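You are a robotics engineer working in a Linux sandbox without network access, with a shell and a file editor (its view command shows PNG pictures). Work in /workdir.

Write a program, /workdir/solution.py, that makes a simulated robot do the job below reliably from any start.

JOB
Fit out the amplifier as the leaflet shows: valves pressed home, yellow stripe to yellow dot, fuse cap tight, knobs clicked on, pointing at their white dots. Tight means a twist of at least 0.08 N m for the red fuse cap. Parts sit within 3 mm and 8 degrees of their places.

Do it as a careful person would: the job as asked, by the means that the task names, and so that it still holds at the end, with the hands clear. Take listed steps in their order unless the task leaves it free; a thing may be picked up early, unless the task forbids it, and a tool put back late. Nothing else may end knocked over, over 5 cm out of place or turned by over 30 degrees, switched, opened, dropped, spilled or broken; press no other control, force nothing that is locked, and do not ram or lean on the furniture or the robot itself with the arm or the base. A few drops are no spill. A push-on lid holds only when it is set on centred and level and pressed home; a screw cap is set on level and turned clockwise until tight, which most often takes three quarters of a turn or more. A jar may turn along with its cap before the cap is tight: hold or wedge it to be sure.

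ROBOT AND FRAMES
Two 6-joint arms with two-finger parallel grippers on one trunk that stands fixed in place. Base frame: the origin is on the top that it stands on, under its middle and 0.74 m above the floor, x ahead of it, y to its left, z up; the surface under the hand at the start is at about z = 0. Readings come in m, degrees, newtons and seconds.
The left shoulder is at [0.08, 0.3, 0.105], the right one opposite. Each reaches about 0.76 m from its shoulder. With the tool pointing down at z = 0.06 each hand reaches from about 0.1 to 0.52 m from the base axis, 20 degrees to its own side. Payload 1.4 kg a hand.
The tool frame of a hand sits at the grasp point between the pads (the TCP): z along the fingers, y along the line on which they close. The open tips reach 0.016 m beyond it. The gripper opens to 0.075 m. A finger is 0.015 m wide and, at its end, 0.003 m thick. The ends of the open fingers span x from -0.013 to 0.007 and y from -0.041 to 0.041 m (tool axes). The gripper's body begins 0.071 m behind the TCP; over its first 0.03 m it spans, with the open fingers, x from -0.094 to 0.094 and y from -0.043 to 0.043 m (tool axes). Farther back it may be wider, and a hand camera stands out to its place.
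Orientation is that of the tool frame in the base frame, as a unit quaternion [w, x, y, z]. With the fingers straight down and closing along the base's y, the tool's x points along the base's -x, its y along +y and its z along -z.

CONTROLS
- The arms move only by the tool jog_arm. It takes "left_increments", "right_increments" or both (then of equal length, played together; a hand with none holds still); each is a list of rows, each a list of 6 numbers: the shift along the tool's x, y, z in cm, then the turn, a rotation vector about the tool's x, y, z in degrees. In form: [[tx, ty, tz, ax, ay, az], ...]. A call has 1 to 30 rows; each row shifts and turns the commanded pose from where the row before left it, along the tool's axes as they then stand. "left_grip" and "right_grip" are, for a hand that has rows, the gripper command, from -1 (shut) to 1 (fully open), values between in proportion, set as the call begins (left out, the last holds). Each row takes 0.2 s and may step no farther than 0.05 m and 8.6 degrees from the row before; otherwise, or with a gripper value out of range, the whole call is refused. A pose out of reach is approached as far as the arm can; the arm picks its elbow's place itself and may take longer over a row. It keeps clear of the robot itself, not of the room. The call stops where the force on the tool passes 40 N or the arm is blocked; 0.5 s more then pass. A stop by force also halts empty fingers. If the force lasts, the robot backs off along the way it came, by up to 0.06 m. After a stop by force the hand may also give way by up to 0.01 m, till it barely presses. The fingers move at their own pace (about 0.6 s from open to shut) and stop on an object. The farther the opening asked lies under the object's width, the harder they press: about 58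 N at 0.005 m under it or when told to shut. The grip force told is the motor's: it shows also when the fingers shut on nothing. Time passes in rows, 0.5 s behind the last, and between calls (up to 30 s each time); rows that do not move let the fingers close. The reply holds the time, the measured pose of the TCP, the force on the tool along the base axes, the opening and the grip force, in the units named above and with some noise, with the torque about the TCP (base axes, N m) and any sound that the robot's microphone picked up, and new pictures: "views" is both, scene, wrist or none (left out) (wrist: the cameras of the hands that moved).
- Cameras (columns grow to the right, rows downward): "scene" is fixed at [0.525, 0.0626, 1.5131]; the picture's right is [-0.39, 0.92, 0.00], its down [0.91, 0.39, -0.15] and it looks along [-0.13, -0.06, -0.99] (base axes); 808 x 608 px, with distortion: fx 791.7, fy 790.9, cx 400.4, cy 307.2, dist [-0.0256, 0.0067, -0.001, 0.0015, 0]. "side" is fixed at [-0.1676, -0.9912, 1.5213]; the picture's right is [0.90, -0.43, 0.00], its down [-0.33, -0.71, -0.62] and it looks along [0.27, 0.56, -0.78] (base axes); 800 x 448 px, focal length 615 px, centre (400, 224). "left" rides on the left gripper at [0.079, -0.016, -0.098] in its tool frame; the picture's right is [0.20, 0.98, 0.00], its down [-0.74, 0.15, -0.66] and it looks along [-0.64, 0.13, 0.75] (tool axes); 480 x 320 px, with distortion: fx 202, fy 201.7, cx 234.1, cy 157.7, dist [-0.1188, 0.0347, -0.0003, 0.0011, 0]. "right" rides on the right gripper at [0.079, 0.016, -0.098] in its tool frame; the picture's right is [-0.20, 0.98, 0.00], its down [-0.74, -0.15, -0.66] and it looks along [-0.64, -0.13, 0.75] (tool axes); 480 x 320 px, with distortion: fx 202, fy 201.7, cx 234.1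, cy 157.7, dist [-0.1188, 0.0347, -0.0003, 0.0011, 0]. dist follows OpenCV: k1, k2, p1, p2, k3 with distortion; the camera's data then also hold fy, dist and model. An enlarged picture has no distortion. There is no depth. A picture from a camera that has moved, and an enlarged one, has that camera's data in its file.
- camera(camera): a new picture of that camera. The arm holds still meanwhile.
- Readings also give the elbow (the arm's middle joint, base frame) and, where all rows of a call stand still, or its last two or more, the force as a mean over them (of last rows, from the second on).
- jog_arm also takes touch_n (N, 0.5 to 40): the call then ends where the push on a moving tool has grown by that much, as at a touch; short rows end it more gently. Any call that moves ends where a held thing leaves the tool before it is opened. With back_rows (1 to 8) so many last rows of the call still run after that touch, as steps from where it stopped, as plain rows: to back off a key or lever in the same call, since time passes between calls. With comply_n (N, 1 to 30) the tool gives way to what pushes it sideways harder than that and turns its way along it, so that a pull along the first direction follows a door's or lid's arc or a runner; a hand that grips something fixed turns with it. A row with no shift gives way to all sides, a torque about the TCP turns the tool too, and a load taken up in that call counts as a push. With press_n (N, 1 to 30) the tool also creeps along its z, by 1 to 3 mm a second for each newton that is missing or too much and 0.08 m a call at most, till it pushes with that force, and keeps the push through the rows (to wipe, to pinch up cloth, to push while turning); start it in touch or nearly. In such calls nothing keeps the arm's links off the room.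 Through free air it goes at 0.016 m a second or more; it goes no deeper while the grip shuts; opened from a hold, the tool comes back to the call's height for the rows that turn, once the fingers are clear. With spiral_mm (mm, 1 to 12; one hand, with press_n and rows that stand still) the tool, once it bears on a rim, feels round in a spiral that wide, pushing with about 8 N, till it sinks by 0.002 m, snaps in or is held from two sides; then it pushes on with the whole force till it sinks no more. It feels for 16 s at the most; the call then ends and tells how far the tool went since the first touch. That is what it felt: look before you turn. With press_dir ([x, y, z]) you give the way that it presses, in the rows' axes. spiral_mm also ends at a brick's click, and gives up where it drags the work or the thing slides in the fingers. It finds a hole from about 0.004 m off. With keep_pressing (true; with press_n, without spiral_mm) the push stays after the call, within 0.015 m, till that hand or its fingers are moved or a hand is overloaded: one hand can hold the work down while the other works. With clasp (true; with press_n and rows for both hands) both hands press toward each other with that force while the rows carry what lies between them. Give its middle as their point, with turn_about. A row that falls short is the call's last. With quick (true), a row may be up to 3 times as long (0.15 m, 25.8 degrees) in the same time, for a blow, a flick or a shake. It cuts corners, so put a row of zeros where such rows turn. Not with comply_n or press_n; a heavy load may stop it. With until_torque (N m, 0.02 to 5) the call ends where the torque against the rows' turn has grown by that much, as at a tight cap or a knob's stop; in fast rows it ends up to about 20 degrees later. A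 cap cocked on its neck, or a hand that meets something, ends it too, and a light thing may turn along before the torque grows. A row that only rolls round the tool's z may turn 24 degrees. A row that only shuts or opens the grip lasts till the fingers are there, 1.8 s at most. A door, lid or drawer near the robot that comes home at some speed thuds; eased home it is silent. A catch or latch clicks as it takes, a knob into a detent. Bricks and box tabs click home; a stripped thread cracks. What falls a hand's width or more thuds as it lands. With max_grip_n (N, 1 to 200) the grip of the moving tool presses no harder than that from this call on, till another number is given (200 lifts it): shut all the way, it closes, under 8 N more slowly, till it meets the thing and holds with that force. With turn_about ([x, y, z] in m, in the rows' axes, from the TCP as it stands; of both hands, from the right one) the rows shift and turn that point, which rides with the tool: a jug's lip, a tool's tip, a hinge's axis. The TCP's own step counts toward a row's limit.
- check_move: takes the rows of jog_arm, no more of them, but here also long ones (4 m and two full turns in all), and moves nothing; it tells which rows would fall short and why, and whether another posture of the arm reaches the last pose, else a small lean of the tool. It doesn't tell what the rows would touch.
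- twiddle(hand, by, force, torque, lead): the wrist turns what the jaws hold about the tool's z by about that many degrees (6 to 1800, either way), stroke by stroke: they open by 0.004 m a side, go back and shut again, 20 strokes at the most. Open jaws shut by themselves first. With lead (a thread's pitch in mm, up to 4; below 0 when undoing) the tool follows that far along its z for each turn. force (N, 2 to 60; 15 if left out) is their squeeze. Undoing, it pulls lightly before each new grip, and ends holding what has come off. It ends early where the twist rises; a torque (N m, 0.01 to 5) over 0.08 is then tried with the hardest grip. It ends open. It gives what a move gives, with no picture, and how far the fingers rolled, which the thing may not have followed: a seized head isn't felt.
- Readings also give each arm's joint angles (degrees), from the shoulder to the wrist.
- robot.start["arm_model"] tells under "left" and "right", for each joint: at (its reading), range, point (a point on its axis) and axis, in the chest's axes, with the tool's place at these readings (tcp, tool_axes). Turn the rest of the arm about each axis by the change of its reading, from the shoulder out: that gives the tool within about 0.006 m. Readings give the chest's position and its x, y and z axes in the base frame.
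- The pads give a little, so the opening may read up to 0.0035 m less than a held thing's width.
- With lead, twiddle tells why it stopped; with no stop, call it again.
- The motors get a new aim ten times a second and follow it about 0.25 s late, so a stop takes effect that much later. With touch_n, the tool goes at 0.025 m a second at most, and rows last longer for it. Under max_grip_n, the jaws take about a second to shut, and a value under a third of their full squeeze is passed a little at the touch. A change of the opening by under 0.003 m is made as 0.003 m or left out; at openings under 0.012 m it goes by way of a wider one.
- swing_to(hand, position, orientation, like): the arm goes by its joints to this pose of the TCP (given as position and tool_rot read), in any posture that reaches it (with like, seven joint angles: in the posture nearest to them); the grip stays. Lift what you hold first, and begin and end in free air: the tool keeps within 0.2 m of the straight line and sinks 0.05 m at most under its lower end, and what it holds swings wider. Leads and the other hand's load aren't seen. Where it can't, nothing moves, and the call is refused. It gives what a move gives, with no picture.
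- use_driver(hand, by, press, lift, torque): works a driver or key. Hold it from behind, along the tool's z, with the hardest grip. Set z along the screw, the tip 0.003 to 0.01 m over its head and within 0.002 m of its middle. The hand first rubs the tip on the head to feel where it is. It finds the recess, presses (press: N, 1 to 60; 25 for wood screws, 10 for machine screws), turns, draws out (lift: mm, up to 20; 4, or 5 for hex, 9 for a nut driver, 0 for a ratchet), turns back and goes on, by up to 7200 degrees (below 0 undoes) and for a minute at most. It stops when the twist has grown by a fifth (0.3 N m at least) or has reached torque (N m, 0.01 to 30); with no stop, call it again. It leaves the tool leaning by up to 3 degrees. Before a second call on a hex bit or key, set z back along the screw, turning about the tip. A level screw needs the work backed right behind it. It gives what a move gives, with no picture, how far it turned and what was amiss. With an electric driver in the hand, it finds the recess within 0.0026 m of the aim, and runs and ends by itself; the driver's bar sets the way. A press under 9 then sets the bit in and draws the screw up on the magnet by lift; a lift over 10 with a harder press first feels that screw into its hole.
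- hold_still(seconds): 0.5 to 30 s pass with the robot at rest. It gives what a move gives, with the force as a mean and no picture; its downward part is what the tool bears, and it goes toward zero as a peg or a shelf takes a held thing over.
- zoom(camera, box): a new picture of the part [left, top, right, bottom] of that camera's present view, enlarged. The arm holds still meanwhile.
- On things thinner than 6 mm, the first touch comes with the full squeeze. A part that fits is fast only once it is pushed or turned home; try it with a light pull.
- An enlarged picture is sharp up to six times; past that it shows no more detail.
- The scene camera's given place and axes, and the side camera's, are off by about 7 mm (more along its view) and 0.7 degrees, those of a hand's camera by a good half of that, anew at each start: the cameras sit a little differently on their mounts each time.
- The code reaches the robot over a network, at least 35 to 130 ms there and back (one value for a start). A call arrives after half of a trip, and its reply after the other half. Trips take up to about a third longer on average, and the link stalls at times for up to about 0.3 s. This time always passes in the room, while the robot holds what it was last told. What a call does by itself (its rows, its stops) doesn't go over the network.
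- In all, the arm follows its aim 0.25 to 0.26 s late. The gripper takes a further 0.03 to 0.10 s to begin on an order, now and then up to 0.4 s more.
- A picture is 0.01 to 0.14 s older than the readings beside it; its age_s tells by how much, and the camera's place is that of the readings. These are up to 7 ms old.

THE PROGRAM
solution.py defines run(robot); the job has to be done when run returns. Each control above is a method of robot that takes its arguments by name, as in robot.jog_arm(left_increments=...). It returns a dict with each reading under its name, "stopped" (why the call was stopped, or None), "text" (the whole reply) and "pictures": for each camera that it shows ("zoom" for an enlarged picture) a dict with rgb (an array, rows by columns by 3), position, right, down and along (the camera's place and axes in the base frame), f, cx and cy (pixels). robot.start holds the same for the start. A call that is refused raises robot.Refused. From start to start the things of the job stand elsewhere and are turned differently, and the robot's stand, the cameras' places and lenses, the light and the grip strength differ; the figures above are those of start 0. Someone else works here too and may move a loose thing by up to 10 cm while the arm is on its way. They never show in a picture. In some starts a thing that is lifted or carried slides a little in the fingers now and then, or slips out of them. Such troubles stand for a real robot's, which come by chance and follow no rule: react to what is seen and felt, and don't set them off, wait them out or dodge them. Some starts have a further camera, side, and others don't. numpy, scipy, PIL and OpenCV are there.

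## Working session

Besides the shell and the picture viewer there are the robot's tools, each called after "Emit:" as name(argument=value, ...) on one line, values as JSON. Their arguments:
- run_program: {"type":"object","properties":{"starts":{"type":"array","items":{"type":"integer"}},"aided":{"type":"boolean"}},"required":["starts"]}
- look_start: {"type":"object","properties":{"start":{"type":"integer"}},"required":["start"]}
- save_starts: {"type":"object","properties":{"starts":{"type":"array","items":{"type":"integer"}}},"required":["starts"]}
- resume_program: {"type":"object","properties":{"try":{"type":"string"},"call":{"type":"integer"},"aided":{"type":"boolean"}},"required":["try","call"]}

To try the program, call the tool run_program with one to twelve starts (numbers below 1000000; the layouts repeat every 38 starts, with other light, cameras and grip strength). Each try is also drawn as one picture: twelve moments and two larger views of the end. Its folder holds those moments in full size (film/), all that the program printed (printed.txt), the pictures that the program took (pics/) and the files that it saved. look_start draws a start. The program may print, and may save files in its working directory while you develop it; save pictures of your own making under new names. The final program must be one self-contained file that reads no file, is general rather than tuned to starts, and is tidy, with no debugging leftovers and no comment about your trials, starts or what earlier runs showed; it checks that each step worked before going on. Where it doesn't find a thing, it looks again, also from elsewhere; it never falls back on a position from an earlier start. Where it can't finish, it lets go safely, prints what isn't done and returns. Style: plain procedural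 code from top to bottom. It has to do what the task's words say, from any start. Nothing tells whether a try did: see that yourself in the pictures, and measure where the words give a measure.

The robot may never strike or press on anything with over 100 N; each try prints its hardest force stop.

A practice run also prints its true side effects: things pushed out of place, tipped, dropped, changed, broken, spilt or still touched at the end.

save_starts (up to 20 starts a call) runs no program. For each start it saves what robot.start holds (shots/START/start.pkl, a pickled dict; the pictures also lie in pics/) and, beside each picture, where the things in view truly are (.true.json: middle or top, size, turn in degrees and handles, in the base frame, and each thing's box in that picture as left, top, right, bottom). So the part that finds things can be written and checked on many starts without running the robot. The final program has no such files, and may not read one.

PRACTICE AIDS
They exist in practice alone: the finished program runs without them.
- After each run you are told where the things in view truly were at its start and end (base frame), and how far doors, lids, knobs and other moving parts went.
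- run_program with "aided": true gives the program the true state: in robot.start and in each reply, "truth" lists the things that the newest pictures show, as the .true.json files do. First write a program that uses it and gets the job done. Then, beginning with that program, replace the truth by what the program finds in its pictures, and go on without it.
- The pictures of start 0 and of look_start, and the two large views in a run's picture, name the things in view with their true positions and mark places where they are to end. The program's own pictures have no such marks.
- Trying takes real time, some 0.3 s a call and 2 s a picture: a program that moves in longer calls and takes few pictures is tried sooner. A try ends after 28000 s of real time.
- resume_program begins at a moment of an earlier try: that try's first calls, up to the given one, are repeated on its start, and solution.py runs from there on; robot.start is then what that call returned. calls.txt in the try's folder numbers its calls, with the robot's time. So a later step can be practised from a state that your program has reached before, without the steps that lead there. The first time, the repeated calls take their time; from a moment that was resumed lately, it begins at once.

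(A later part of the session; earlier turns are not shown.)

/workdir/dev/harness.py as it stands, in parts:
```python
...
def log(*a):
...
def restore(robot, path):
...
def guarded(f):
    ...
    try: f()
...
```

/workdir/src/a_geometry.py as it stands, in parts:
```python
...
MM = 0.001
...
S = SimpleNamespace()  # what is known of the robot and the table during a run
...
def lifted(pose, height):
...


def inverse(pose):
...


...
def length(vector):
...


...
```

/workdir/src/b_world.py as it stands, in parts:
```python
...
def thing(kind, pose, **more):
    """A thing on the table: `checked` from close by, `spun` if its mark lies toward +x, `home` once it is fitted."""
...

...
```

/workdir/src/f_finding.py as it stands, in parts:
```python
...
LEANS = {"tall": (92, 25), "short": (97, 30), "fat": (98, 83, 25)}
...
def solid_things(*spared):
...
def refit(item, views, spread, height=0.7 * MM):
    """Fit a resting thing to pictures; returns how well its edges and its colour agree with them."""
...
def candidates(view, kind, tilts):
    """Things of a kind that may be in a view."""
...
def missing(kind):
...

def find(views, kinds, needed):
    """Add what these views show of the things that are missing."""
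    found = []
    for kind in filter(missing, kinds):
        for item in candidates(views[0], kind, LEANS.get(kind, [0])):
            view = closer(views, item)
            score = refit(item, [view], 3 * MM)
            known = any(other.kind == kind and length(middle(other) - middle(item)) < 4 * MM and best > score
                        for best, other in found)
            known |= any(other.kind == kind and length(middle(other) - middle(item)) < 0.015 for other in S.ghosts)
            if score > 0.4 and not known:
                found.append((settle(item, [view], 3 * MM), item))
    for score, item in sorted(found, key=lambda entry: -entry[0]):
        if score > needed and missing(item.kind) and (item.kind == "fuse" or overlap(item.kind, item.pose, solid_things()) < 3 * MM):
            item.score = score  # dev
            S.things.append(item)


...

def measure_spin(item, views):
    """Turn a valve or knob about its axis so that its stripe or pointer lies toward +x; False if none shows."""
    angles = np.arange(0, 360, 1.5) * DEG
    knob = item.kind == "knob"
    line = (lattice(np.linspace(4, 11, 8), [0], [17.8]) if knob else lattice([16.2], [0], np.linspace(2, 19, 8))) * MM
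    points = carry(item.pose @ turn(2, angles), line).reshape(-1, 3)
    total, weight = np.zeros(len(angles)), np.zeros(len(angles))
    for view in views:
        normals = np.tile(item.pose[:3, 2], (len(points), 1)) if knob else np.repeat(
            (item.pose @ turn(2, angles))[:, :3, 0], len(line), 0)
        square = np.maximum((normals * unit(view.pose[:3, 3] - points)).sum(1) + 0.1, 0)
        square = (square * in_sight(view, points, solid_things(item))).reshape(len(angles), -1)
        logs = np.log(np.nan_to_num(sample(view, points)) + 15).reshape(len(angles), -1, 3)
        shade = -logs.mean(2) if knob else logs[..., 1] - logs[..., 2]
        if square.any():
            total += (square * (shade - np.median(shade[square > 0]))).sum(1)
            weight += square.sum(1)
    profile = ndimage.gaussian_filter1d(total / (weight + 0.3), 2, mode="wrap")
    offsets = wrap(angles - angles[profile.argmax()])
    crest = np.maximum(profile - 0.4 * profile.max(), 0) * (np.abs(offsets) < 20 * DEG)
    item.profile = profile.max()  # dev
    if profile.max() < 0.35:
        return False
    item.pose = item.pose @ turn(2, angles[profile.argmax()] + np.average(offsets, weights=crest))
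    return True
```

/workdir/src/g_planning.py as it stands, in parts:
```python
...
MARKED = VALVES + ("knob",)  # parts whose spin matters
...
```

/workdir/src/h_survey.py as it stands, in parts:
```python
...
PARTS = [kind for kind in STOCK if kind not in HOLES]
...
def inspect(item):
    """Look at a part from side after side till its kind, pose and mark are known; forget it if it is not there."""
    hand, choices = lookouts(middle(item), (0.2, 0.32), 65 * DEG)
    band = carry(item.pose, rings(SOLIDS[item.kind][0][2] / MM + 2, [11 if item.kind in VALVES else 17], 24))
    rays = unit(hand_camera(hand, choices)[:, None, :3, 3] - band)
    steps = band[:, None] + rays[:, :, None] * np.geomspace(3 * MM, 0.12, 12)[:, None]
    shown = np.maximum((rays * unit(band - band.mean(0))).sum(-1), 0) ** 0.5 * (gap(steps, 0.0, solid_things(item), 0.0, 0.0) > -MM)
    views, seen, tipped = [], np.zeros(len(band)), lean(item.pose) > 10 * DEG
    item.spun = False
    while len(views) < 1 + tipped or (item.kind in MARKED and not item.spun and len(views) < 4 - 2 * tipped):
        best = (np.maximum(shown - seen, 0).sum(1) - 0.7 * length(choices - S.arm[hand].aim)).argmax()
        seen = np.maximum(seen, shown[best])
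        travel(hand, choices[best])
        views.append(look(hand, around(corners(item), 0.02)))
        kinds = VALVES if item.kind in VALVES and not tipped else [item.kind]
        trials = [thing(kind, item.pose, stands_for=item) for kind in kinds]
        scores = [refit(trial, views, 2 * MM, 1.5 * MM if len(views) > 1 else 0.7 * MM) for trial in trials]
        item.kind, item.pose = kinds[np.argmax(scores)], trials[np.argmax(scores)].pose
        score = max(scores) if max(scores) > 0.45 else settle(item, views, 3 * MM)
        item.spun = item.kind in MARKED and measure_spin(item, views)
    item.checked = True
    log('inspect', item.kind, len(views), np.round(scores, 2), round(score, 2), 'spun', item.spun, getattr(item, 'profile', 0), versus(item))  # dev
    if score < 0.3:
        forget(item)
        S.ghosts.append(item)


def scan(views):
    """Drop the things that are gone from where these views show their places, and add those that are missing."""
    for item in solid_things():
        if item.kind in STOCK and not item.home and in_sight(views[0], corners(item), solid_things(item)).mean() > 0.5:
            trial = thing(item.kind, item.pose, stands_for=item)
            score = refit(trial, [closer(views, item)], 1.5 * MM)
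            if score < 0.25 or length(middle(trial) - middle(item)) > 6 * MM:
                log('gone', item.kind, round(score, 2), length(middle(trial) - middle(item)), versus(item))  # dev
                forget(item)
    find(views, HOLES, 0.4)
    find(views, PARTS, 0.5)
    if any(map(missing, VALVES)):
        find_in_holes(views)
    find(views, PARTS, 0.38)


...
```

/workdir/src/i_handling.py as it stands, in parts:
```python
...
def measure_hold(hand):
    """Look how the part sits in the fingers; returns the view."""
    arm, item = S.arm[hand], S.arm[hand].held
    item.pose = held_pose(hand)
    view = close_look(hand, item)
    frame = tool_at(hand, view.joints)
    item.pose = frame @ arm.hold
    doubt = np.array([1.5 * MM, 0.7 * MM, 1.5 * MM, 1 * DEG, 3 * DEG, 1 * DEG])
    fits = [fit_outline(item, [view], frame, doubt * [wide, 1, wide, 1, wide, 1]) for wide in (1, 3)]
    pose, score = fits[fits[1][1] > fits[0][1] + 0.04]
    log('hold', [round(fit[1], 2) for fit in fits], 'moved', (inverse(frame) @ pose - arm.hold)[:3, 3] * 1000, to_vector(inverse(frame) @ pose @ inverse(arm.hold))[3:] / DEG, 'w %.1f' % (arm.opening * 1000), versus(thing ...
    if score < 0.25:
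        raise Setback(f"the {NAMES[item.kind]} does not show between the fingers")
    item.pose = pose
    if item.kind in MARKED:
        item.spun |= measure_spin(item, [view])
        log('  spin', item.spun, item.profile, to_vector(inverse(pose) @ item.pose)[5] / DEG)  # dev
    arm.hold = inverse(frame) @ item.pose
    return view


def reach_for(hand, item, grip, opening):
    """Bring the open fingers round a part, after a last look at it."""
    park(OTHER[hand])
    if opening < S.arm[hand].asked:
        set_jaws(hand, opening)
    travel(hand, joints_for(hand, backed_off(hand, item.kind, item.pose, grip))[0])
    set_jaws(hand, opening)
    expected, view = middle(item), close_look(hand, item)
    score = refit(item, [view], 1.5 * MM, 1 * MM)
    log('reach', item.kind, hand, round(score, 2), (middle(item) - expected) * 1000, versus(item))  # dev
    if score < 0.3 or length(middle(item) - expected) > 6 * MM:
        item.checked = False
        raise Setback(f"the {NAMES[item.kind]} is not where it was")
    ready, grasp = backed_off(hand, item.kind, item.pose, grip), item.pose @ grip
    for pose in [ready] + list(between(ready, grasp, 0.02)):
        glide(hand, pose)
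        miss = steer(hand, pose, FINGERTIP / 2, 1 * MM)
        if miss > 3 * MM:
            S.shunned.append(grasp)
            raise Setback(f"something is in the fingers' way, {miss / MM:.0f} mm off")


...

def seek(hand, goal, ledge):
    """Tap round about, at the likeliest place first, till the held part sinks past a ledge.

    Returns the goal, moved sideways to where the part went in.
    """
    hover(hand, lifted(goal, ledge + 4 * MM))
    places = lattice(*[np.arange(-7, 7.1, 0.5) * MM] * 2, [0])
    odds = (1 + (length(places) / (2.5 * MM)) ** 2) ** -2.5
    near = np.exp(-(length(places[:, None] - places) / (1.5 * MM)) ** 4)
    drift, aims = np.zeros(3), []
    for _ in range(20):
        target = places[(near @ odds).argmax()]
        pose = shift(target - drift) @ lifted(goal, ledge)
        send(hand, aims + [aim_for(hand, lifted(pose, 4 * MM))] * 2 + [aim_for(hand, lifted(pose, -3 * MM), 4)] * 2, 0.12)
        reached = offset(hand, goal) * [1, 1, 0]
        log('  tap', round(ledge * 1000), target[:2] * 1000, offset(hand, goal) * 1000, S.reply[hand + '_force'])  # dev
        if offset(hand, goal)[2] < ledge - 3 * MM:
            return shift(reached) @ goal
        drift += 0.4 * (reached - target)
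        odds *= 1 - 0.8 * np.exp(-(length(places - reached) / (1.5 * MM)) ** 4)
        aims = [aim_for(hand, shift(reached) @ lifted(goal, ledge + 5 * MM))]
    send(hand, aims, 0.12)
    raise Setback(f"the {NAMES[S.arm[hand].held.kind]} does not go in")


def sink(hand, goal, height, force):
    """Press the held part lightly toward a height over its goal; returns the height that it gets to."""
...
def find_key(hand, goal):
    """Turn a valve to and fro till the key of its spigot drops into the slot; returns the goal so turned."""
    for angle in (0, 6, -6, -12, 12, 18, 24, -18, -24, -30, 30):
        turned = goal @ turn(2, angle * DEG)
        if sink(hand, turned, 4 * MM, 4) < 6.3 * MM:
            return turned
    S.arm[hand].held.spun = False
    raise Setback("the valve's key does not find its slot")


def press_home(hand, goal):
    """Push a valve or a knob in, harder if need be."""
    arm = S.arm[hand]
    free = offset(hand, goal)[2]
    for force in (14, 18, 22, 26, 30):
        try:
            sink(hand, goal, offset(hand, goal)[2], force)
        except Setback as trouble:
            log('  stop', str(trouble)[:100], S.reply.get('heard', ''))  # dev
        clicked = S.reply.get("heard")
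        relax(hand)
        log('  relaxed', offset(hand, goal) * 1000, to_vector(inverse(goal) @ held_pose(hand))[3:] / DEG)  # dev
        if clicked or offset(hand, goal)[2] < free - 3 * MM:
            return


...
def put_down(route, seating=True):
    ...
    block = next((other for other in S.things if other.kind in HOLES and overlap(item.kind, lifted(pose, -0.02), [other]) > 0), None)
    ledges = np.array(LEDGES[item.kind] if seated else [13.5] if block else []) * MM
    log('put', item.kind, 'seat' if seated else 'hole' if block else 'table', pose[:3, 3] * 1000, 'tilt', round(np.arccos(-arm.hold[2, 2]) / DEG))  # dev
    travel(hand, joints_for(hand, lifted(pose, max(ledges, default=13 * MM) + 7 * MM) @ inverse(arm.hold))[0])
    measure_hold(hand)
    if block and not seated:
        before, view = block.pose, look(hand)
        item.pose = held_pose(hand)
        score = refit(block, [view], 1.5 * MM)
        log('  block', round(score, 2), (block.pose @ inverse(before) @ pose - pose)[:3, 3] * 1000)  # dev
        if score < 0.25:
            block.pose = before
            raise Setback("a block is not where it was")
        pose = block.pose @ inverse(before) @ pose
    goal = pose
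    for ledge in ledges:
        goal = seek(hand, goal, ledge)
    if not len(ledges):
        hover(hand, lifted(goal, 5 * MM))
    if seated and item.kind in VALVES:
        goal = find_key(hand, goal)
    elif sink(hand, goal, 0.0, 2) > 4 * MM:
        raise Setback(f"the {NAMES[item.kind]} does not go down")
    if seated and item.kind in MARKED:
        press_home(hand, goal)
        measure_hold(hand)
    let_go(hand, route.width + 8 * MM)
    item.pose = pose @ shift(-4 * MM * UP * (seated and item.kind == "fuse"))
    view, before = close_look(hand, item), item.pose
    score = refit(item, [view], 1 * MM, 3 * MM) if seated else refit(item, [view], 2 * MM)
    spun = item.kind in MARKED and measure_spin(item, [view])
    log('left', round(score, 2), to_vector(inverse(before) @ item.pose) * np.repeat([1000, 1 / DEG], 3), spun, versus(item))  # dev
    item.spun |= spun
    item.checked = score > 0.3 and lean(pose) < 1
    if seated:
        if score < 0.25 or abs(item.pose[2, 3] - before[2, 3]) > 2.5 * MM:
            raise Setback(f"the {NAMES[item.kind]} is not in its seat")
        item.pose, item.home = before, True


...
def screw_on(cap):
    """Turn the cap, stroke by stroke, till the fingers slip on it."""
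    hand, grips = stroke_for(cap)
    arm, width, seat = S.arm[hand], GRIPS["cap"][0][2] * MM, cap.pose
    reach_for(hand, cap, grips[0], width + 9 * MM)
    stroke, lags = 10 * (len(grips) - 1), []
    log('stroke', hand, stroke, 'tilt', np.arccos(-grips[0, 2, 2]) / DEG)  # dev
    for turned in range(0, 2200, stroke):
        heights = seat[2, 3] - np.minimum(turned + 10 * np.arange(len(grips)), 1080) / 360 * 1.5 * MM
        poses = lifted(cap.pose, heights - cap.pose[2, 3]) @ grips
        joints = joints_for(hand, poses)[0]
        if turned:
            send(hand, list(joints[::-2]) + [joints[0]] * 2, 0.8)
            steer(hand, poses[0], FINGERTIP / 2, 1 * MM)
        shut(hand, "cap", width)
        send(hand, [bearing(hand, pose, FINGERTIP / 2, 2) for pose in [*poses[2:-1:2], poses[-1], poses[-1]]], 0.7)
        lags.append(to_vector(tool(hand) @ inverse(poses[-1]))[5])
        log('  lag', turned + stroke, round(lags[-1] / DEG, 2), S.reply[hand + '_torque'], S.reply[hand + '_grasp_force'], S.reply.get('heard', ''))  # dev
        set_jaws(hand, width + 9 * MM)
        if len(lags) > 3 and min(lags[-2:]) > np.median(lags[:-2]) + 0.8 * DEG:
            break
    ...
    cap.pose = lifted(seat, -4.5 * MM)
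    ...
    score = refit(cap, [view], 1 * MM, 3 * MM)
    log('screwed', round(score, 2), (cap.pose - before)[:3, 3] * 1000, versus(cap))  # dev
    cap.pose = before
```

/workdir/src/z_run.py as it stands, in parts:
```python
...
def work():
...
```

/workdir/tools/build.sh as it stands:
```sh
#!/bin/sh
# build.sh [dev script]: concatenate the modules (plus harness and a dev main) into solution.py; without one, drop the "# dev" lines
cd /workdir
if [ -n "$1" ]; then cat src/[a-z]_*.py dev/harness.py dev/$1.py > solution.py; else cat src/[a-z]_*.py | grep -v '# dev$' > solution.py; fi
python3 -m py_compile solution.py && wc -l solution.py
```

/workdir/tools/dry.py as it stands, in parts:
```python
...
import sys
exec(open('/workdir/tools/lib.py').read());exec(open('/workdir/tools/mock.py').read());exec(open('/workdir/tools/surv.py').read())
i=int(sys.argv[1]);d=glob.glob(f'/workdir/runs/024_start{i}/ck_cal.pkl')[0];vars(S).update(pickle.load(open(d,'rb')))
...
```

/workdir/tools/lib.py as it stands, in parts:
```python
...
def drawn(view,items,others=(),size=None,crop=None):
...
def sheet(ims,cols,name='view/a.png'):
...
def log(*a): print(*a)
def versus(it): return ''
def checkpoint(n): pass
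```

```bash
cd /workdir && cut -c1-260 runs/025_start38/log.txt | grep -v '^  File\|^    ' ; cut -c1-220 runs/025_start39/log.txt | grep -v '^  File\|^    '; tail -22 runs/025_start38/calls.txt | cut -c1-150
```

```text
[97] survey [('large block', (0.79)), ('small block', (0.6)), ('can', (0.75)), ('cap', (0.75)), ('can', (0.75)), ('tall', (0.71)), ('fuse', (0.71)), ('short', (0.69)), ('tall', (0.68)), ('tall', (0.64)), ('fat', (0.63)), ('knob', (0.61)), ('knob', (0.61)), ('k
[101] inspect tall 2 [0.7] 0.66 spun True 1.09 | err [ 0.5 -0.3 -0.4] lean 92/92
[105] inspect tall 2 [0.7] 0.65 spun True 0.67 | err [ 1.4  0.7 -0.4] lean 92/92
[109] inspect tall 2 [0.7] 0.65 spun False 0.10 | err [ 0.1 -3.1  0.7] lean 92/92
[113] inspect tall 2 [0.4] 0.43 spun True 0.62 | err [13.6  2.7 -7.3] lean 21/0
[118] inspect short 2 [0.6] 0.64 spun False 0.12 | err [-0.   1.  -2.2] lean 93/96
[124] inspect fat 2 [0.6] 0.55 spun False 0.26 | err [-0.5 -1.  -0.9] lean 96/98
[127] inspect knob 1 [0.5] 0.54 spun True 1.55 | err [-1.5  0.4 -0.4] lean 0/0 spin 2
[129] inspect knob 1 [0.7] 0.68 spun True 1.61 | err [-1.6 -0.5 -0.3] lean 0/0 spin -0
[133] inspect knob 1 [0.7] 0.65 spun True 1.55 | err [-1.8 -0.4 -0.1] lean 0/0 spin 3
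[137] inspect short 1 [0.3 0.7 0.3] 0.69 spun True 1.01 | err [-4.   1.2 -1.3] lean 0/0 spin 0
[139] inspect can 1 [0.7] 0.65 spun False 0 | err [-2.3 -1.  -0.8] lean 0/0
[141] inspect fuse 1 [0.6] 0.63 spun False 0 | err [-0.8  1.  -0.4] lean 0/0
[143] inspect cap 1 [0.8] 0.77 spun False 0 | err [-2.6 -1.3 -0.2] lean 0/0
[145] inspect can 1 [0.7] 0.68 spun False 0 | err [-4.9 -1.2 -1.1] lean 0/0
[145] === leg tall left cost 0.2 at [0.4 0.3 0.1] lean 21 tilt 10 h 38 open 43.00 t 249.90
[149] reach tall left 0.31 [ 5.1  0.5 -0.1] | err [18.8  3.1 -7.3] lean 21/0
[165] Traceback (most recent call last):
<run_path>.Setback: the fingers did not close on the tall valve

[165] END t 276.90 cpu 39.48
[84] survey [('small block', (0.72)), ('large block', (0.61)), ('knob', (0.73)), ('can', (0.72)), ('knob', (0.71)), ('can', (0.71)), ('knob', (0.7)), ('cap', (0.66)), ('tall', (0.65)), ('short', (0.65)), ('fuse', (0.61))
[88] inspect tall 2 [0.7] 0.67 spun False 0.35 | err [-3.5 -1.2 -0.1] lean 92/92
[92] inspect tall 2 [0.7] 0.71 spun True 1.30 | err [-3.8 -0.8 -0.6] lean 92/92
[96] inspect tall 2 [0.7] 0.66 spun True 1.08 | err [-5.  -1.4  0.6] lean 91/92
[98] inspect tall 1 [0.7 0.4 0.4] 0.72 spun True 0.85 | err [-1.9  1.7 -1.6] lean 0/0 spin 0
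[100] inspect fat 1 [0.3 0.3 0.6] 0.62 spun True 0.80 | err [-3.6  2.8 -1.2] lean 0/0 spin 4
[102] inspect can 1 [0.6] 0.63 spun False 0 | err [-1.7 -1.4 -0.8] lean 0/0
[104] inspect knob 1 [0.7] 0.67 spun True 1.49 | err [-0.  -0.7 -0.5] lean 0/0 spin 5
[108] inspect knob 1 [0.7] 0.66 spun True 1.35 | err [-0.4  0.7  0.3] lean 0/0 spin 1
[112] inspect short 2 [0.6] 0.58 spun True 1.34 | err [ 0.7 -1.5  1.7] lean 101/100
[114] inspect fuse 1 [0.6] 0.63 spun False 0 | err [ 2.6 -0.4 -0.6] lean 0/0
[116] inspect cap 1 [0.8] 0.78 spun False 0 | err [ 2.8 -1.6  0. ] lean 0/0
[118] inspect knob 1 [0.7] 0.67 spun True 1.42 | err [-0.1 -4.1 -0.4] lean 0/0 spin 2
[120] inspect can 1 [0.7] 0.65 spun False 0 | err [ 1.5 -1.9 -0.4] lean 0/0
[120] === leg tall left cost 0.0 at [0.3 0.4 0.1] lean 0 tilt 0 h 38 open 43.00 t 193.90
[124] reach tall left 0.55 [-1.1 -1.5  0.3] | err [-2.9  0.2 -1.3] lean 0/0 spin 0
[133] Traceback (most recent call last):
TypeError: list indices must be integers or slices, not numpy.bool

[133] END t 216.70 cpu 38.01
144 249.9 s jog_arm
145 249.9 s zoom
146 256.9 s jog_arm
147 261.7 s jog_arm
148 262.9 s jog_arm
149 262.9 s zoom
150 263.7 s jog_arm
151 264.5 s jog_arm
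152 265.2 s jog_arm
153 266.0 s jog_arm
154 267.0 s jog_arm
155 267.7 s jog_arm
156 268.5 s jog_arm
157 269.4 s jog_arm
158 270.2 s jog_arm
159 271.2 s jog_arm
160 271.9 s jog_arm
161 272.7 s jog_arm
162 273.4 s jog_arm
163 274.4 s jog_arm
164 275.9 s jog_arm
165 276.9 s jog_arm
```

```bash
cd /workdir && python3 - <<'EOF'
p='src/i_handling.py';s=open(p).read()
s=s.replace("pose, score = fits[fits[1][1] > fits[0][1] + 0.04]","pose, score = fits[1] if fits[1][1] > fits[0][1] + 0.04 else fits[0]")
open(p,'w').write(s)
p='src/f_finding.py';s=open(p).read()
s=s.replace('''def find(views, kinds, needed):
    """Add what these views show of the things that are missing."""''','''def find(views, kinds, needed, steep=False):
    """Add what these views show of the things that are missing, if asked also valves that lean steeply."""''')
s=s.replace("candidates(views[0], kind, LEANS.get(kind, [0])):","candidates(views[0], kind, [tilt for tilt in LEANS.get(kind, [0]) if steep or not 0 < tilt < 60]):")
open(p,'w').write(s)
p='src/h_survey.py';s=open(p).read()
s=s.replace("find(views, PARTS, 0.38)","find(views, PARTS, 0.38, steep=True)").replace("np.round(scores, 2)","[round(v, 2) for v in scores]")
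open(p,'w').write(s)
EOF
cat > tools/res.sh <<'EOF'
#!/bin/sh
# res.sh <run folder> <call> [code]: build a program that goes on from that checkpoint
cd /workdir
cat > dev/_res.py <<EOT
def run(robot):
    restore(robot, 'runs/$1/ck_$2.pkl'); S.truth = robot.start.get('truth') or S.truth
    guarded(lambda: (${3:-work()}))
EOT
tools/build.sh _res
EOF
cat > tools/lg.sh <<'EOF'
#!/bin/sh
# lg.sh <run folder> [from call] [to call]: the log, shortened
awk -v a=${2:-0} -v b=${3:-99999} '/^\[[0-9]+\]/{n=substr($1,2)+0} n>=a&&n<=b' /workdir/runs/$1/log.txt | grep -v '^  File\|^    ' | sed 's/  */ /g; s/\[ /[/g; s/ \]/]/g; s/<run_path>.//; s/[()]//g' | cut -c1-${W:-170}
EOF
chmod +x tools/*.sh; tools/res.sh 025_start39 120
```

```text
1976 solution.py
```

Emit:
resume_program(try="runs/025_start39", call=120, aided=true)

```text
start 39: the program ran to its end; ended at 273 s after 55 calls; force stops 0; side effects: va tall0 is still touched; picture: runs/026_start39/film.png
truly, at the start (base frame, m): amplifier chassis middle [0.323, 0.189, 0.052], turned -88.0 degrees; screening can middle [0.086, 0.132, 0.04], turned 103.0 degrees; screening can middle [0.174, -0.167, 0.04], turned -112.0 degrees; cartridge fuse middle [0.409, -0.103, 0.02], turned -90.0 degrees; tall valve middle [0.193, 0.558, 0.015], turned -120.0 degrees; tall valve middle [0.31, 0.419, 0.057], turned -90.0 degrees; tall valve middle [0.274, 0.562, 0.015], turned 15.0 degrees; tall valve middle [0.346, 0.599, 0.015], turned -121.0 degrees; fat valve middle [0.38, 0.419, 0.062], turned -90.0 degrees; short valve middle [0.08, 0.468, 0.016], turned -49.0 degrees; short valve middle [0.354, -0.055, 0.018], turned 177.0 degrees; red fuse cap middle [0.272, -0.112, 0.013], turned 165.0 degrees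; cream knob middle [0.251, -0.02, 0.009], turned 161.0 degrees; cream knob middle [0.074, 0.064, 0.009], turned 150.0 degrees; cream knob middle [0.131, -0.113, 0.009], turned -83.0 degrees; large valve block middle [0.31, 0.452, 0.009], turned -90.0 degrees
truly, at the end (base frame, m): amplifier chassis middle [0.323, 0.189, 0.052], turned -88.0 degrees; screening can middle [0.086, 0.132, 0.04], turned 103.0 degrees; screening can middle [0.174, -0.167, 0.04], turned -112.0 degrees; tall valve middle [0.306, 0.423, 0.057], turned 130.0 degrees; tall valve middle [0.327, 0.314, 0.105], turned -91.0 degrees; tall valve middle [0.274, 0.562, 0.015], turned 15.0 degrees; tall valve middle [0.346, 0.599, 0.015], turned -121.0 degrees; fat valve middle [0.38, 0.419, 0.062], turned -90.0 degrees; short valve middle [0.08, 0.468, 0.016], turned -49.0 degrees; short valve middle [0.354, -0.055, 0.018], turned 177.0 degrees; red fuse cap middle [0.272, -0.112, 0.013], turned 165.0 degrees; cream knob middle [0.251, -0.02, 0.009], turned 161.0 degrees; cream knob middle [0.074, 0.064, 0.009], turned 150.0 degrees; cream knob middle [0.131, -0.113, 0.009], turned -83.0 degrees; large valve block middle [0.31, 0.452, 0.009], turned -90.0 degrees; white f key middle [0.34, 0.666, 0.011], turned -90.0 degrees
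t fit_part(kind, seat):
           ~~~~~~~~^^^^^^^^^^^^
  File "solution.py", line 1901, in fit_part
    put_down(route)
    ~~~~~~~~^^^^^^^
  File "solution.py", line 1770, in put_down
    raise Setback(f"the {NAMES[item.kind]} does not go down")
<run_path>.Setback: the tall valve does not go down
```

```bash
cd /workdir && tools/lg.sh 026_start39; ls runs/026_start39/pics | tail -12
```

```text
[120] === leg tall left cost 0.0 at [0.3 0.4 0.1] lean 0 tilt 0 h 38 open 43.00 t 193.90
[124] reach tall left 0.55 [-1. -2.2 0.4] | err [-2.8 -0.5 -1.2] lean 0/0 spin 0
[135] hold [0.74, 0.74] moved [-0.6 0.9 -0.9] [-0.7 -0.7 -0.] w 27.2 | err [-3.3 0.1 0.1] lean 1/0 spin 0
[135] spin True 0.39 -8.40
[135] put tall seat [308.1 319.4 66.] tilt 1
[137] hold [0.77, 0.77] moved [0.2 0.2 -0.9] [-0.3 -0.5 -0.] w 27.2 | err [-3.2 0.1 0.1] lean 1/1 spin -8
[137] spin True 0.51 5.49
[139] tap 13 [0. 0.] [0. -0.4 8.4] [0.7, 0.4, 3.0]
[140] sink 4 4 [-0.1 -0.1 6.5] [1.3, -0.1, 5.6] 
[141] sink 4 4 [0. 0.9 6.3] [-0.5, 0.2, 4.0] 
[142] sink 4 4 [0.1 0.1 6.] [1.5, -0.7, 6.3] 
[143] sink 6 14 [-0.1 -0.2 4.4] [1.5, -0.6, 11.2] 
[144] relaxed [-0.2 1.2 5.9] [-0.2 0.1 0.1]
[145] sink 6 18 [-0.3 -0.5 3.] [-0.1, -1.0, 14.5] 
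[146] relaxed [-0.2 1.2 4.8] [0.1 0.3 -0.]
[147] !! jog_arm None snap
[147] sink 5 22 [-0.2 -1.5 -1.1] [0.5, -0.6, 16.9] snap
[148] relaxed [-0.2 0.6 0.6] [-0. -0.3 0.1]
[149] hold [0.75, 0.74] moved [-0.8 -0. -0.1] [0.1 -1.4 -0.] w 27.0 | err [-2.7 0.5 0.4] lean 1/1 spin -3
[149] spin True 0.48 -0.31
[155] left 0.64 [0. -0.2 0.1 0.2 -0.2 -3.2] True | err [-2.2 -0.5 0.1] lean 0/1 spin -0
[155] === leg tall left cost 4.6 at [0.2 0.6 0.] lean 91 tilt 56 h 55 open 43.00 t 246.20
[158] reach tall left 0.68 [-1.4 -1. 0.7] | err [-6.4 -2.4 1.3] lean 92/92
[169] hold [0.7, 0.7] moved [-0.4 0.3 -0.1] [-0. 0.7 0.2] w 27.2 | err [-7.4 -1.9 1.8] lean 91/92
[169] spin True 0.06 0.00
[169] put tall hole [292.2 425.5 16.2] tilt 55
[171] hold [0.68, 0.68] moved [2.9 0.5 2.1] [-0.3 2.6 -0.3] w 27.2 | err [-4. -1.6 4.5] lean 2/1 spin 3
[171] spin True 0.16 0.00
[172] block 0.25 [-0.4 -1.7 0.1]
[174] tap 14 [0. 0.] [-4. 1.9 5.6] [0.4, 0.5, 2.9]
[175] sink 0 2 [0.1 0.8 5.5] [-1.9, 2.0, 4.6] 
[175] Traceback most recent call last:
Setback: the tall valve does not go down

[175] END t 273.30 cpu 3.47
179_zoom.json
179_zoom.png
185_zoom.json
185_zoom.png
189_zoom.json
189_zoom.png
200_zoom.json
200_zoom.png
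203_zoom.json
203_zoom.png
204_zoom.json
204_zoom.png
```

```bash
cd /workdir && python3 - <<'EOF'
p='dev/harness.py';s=open(p).read()
s=s.replace("def versus(it):\n","""def snap(it, view):
    w = SimpleNamespace(**vars(view)); w.rgb = view.rgb.astype(np.uint8); w.colours = {}
    os.makedirs('v', exist_ok=True)
    pickle.dump((w, it.kind, it.pose, [(o.kind, o.pose) for o in solid_things(it) if length(o.pose[:3, 3] - it.pose[:3, 3]) > .008 or o.kind != it.kind], getattr(S, 'truth', None)), open('v/%d.pkl' % S.calls, 'wb'))
def versus(it, view=None):
    if view: snap(it, view)
""")
open(p,'w').write(s)
p='tools/lib.py';s=open(p).read();s=s.replace("def versus(it): return ''","def versus(it,view=None): return ''");open(p,'w').write(s)
p='src/i_handling.py';s=open(p).read()
s=s.replace("versus(thing(item.kind, pose)))","versus(thing(item.kind, pose, stands_for=item), view))").replace("1000, versus(item))","1000, versus(item, view))").replace("spun, versus(item))","spun, versus(item, view))").replace("versus(cap))","versus(cap, view))")
s=s.replace("(block.pose @ inverse(before) @ pose - pose)[:3, 3] * 1000)","(block.pose @ inverse(before) @ pose - pose)[:3, 3] * 1000, versus(block, view))")
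s=s.replace('''def seek(hand, goal, ledge):
    """Tap round about, at the likeliest place first, till the held part sinks past a ledge.
''','''def seek(hand, goal, ledge, depth):
    """Tap round about, at the likeliest place first, till the held part sinks some depth past a ledge.
''').replace("lifted(pose, -3 * MM), 4)]","lifted(pose, -depth), 4)]").replace("< ledge - 3 * MM:","< ledge - depth:")
s=s.replace("goal = seek(hand, goal, ledge)","goal = seek(hand, goal, ledge, 3 * MM if seated else 6 * MM)")
s=s.replace("if sink(hand, turned, 4 * MM, 4) < 6.3 * MM:","if sink(hand, turned, 5 * MM, 9) < 6.8 * MM:")
s=s.replace("elif sink(hand, goal, 0.0, 2) > 4 * MM:","elif sink(hand, goal, 0.0, 2) > (4 if seated else 8) * MM:")
s=s.replace("for force in (14, 18, 22, 26, 30):","for force in (18, 22, 26, 30):")
s=s.replace('''        item.spun |= measure_spin(item, [view])
''','''        item.spun |= measure_spin(item, [view], 0.7 if item.spun else 0.35)
''').replace("spun = item.kind in MARKED and measure_spin(item, [view])","spun = item.kind in MARKED and measure_spin(item, [view], 0.7 if item.spun else 0.35)")
s=s.replace("score = refit(block, [view], 1.5 * MM)","score = refit(block, [view], 1.5 * MM, 0.1 * MM)")
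open(p,'w').write(s)
p='src/f_finding.py';s=open(p).read()
s=s.replace("def measure_spin(item, views):","def measure_spin(item, views, needed=0.35):").replace("if profile.max() < 0.35:","if profile.max() < needed:")
open(p,'w').write(s)
p='src/h_survey.py';s=open(p).read()
s=s.replace("getattr(item, 'profile', 0), versus(item))","getattr(item, 'profile', 0), versus(item, views[-1]))")
open(p,'w').write(s)
EOF
cat > tools/ov.py <<'EOF'
# ov.py <run folder> calls...: draw the fits that were saved at these calls
exec(open('/workdir/tools/lib.py').read());ims=[]
for c in sys.argv[2:]:
    v,kind,pose,others,_=pickle.load(open(f'runs/{sys.argv[1]}/v/{c}.pkl','rb'));v.rgb=v.rgb.astype(np.float32)
    im=drawn(v,[thing(kind,pose)],[thing(*o) for o in others],(660,440));cv2.putText(im,c+' '+kind,(3,15),0,.5,(255,255,0),2);ims.append(im)
sheet(ims,min(3,len(ims)))
EOF
tools/res.sh 026_start39 155; tools/build.sh full
```

```text
1981 solution.py
1983 solution.py
```

Emit:
run_program(starts=[38,39], aided=true)

```text
start 38: the program ran to its end; ended at 299 s after 186 calls; force stops 0; side effects: none; picture: runs/027_start38/film.png
truly, at the start (base frame, m): amplifier chassis middle [0.406, 0.035, 0.052], turned -90.0 degrees; screening can middle [0.338, -0.37, 0.04], turned -59.0 degrees; screening can middle [0.409, -0.247, 0.04], turned -169.0 degrees; cartridge fuse middle [0.335, -0.277, 0.02], turned -96.0 degrees; tall valve middle [0.28, 0.439, 0.015], turned -173.0 degrees; tall valve middle [0.36, 0.269, 0.057], turned -90.0 degrees; tall valve middle [0.513, 0.287, 0.015], turned -21.0 degrees; tall valve middle [0.449, 0.411, 0.015], turned -91.0 degrees; fat valve middle [0.612, 0.208, 0.023], turned 152.0 degrees; short valve middle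 [0.165, 0.198, 0.016], turned -12.0 degrees; short valve middle [0.341, -0.217, 0.041], turned -96.0 degrees; red fuse cap middle [0.238, -0.312, 0.013], turned -86.0 degrees; cream knob middle [0.251, -0.034, 0.009], turned -177.0 degrees; cream knob middle [0.206, -0.143, 0.009], turned -41.0 degrees; cream knob middle [0.202, -0.194, 0.009], turned 161.0 degrees; large valve block middle [0.36, 0.302, 0.009], turned -90.0 degrees
truly, at the end (base frame, m): amplifier chassis middle [0.406, 0.035, 0.052], turned -90.0 degrees; screening can middle [0.338, -0.37, 0.04], turned -59.0 degrees; screening can middle [0.409, -0.247, 0.04], turned -169.0 degrees; tall valve middle [0.28, 0.439, 0.015], turned -173.0 degrees; tall valve middle [0.412, 0.16, 0.105], turned -90.0 degrees; tall valve middle [0.513, 0.287, 0.015], turned -21.0 degrees; tall valve middle [0.449, 0.411, 0.015], turned -91.0 degrees; fat valve middle [0.612, 0.208, 0.023], turned 152.0 degrees; short valve middle [0.165, 0.198, 0.016], turned -12.0 degrees; short valve middle [0.341, -0.217, 0.041], turned -96.0 degrees; red fuse cap middle [0.238, -0.312, 0.013], turned -86.0 degrees; cream knob middle [0.251, -0.034, 0.009], turned -177.0 degrees; cream knob middle [0.206, -0.143, 0.009], turned -41.0 degrees; cream knob middle [0.202, -0.194, 0.009], turned 161.0 degrees; large valve block middle [0.36, 0.302, 0.009], turned -90.0 degrees; white f key middle [0.39, 0.516, 0.011], turned -90.0 degrees
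t_part(kind, seat):
           ~~~~~~~~^^^^^^^^^^^^
  File "solution.py", line 1901, in fit_part
    put_down(route)
    ~~~~~~~~^^^^^^^
  File "solution.py", line 1784, in put_down
    raise Setback(f"the {NAMES[item.kind]} is not in its seat")
<run_path>.Setback: the tall valve is not in its seat

start 39: the program ran to its end; ended at 601 s after 421 calls; force stops 1, the hardest at 40 N; side effects: none; picture: runs/027_start39/film.png
truly, at the start (base frame, m): amplifier chassis middle [0.323, 0.189, 0.052], turned -88.0 degrees; screening can middle [0.086, 0.132, 0.04], turned 103.0 degrees; screening can middle [0.174, -0.167, 0.04], turned -112.0 degrees; cartridge fuse middle [0.409, -0.103, 0.02], turned -90.0 degrees; tall valve middle [0.193, 0.558, 0.015], turned -120.0 degrees; tall valve middle [0.31, 0.419, 0.057], turned -90.0 degrees; tall valve middle [0.274, 0.562, 0.015], turned 15.0 degrees; tall valve middle [0.346, 0.599, 0.015], turned -121.0 degrees; fat valve middle [0.38, 0.419, 0.062], turned -90.0 degrees; short valve middle [0.08, 0.468, 0.016], turned -49.0 degrees; short valve middle [0.354, -0.055, 0.018], turned 177.0 degrees; red fuse cap middle [0.272, -0.112, 0.013], turned 165.0 degrees; cream knob middle [0.251, -0.02, 0.009], turned 161.0 degrees; cream knob middle [0.074, 0.064, 0.009], turned 150.0 degrees; cream knob middle [0.131, -0.113, 0.009], turned -83.0 degrees; large valve block middle [0.31, 0.452, 0.009], turned -90.0 degrees
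truly, at the end (base frame, m): amplifier chassis middle [0.323, 0.189, 0.052], turned -88.0 degrees; screening can middle [0.086, 0.132, 0.04], turned 103.0 degrees; screening can middle [0.174, -0.167, 0.04], turned -112.0 degrees; cartridge fuse middle [0.409, -0.103, 0.02], turned -90.0 degrees; tall valve middle [0.33, 0.198, 0.105], turned -86.0 degrees; tall valve middle [0.327, 0.314, 0.105], turned -87.0 degrees; tall valve middle [0.332, 0.14, 0.105], turned -95.0 degrees; tall valve middle [0.328, 0.256, 0.105], turned -86.0 degrees; fat valve middle [0.334, 0.072, 0.115], turned -81.0 degrees; short valve middle [0.08, 0.468, 0.016], turned -49.0 degrees; short valve middle [0.354, -0.055, 0.018], turned 177.0 degrees; red fuse cap middle [0.272, -0.112, 0.013], turned 165.0 degrees; cream knob middle [0.251, -0.02, 0.009], turned 161.0 degrees; cream knob middle [0.074, 0.064, 0.009], turned 150.0 degrees; cream knob middle [0.131, -0.113, 0.009], turned -83.0 degrees; small valve block middle [0.408, -0.07, 0.009], turned -90.0 degrees
it_part(kind, seat):
           ~~~~~~~~^^^^^^^^^^^^
  File "solution.py", line 1901, in fit_part
    put_down(route)
    ~~~~~~~~^^^^^^^
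  File "solution.py", line 1784, in put_down
    raise Setback(f"the {NAMES[item.kind]} is not in its seat")
<run_path>.Setback: the fat valve is not in its seat
```

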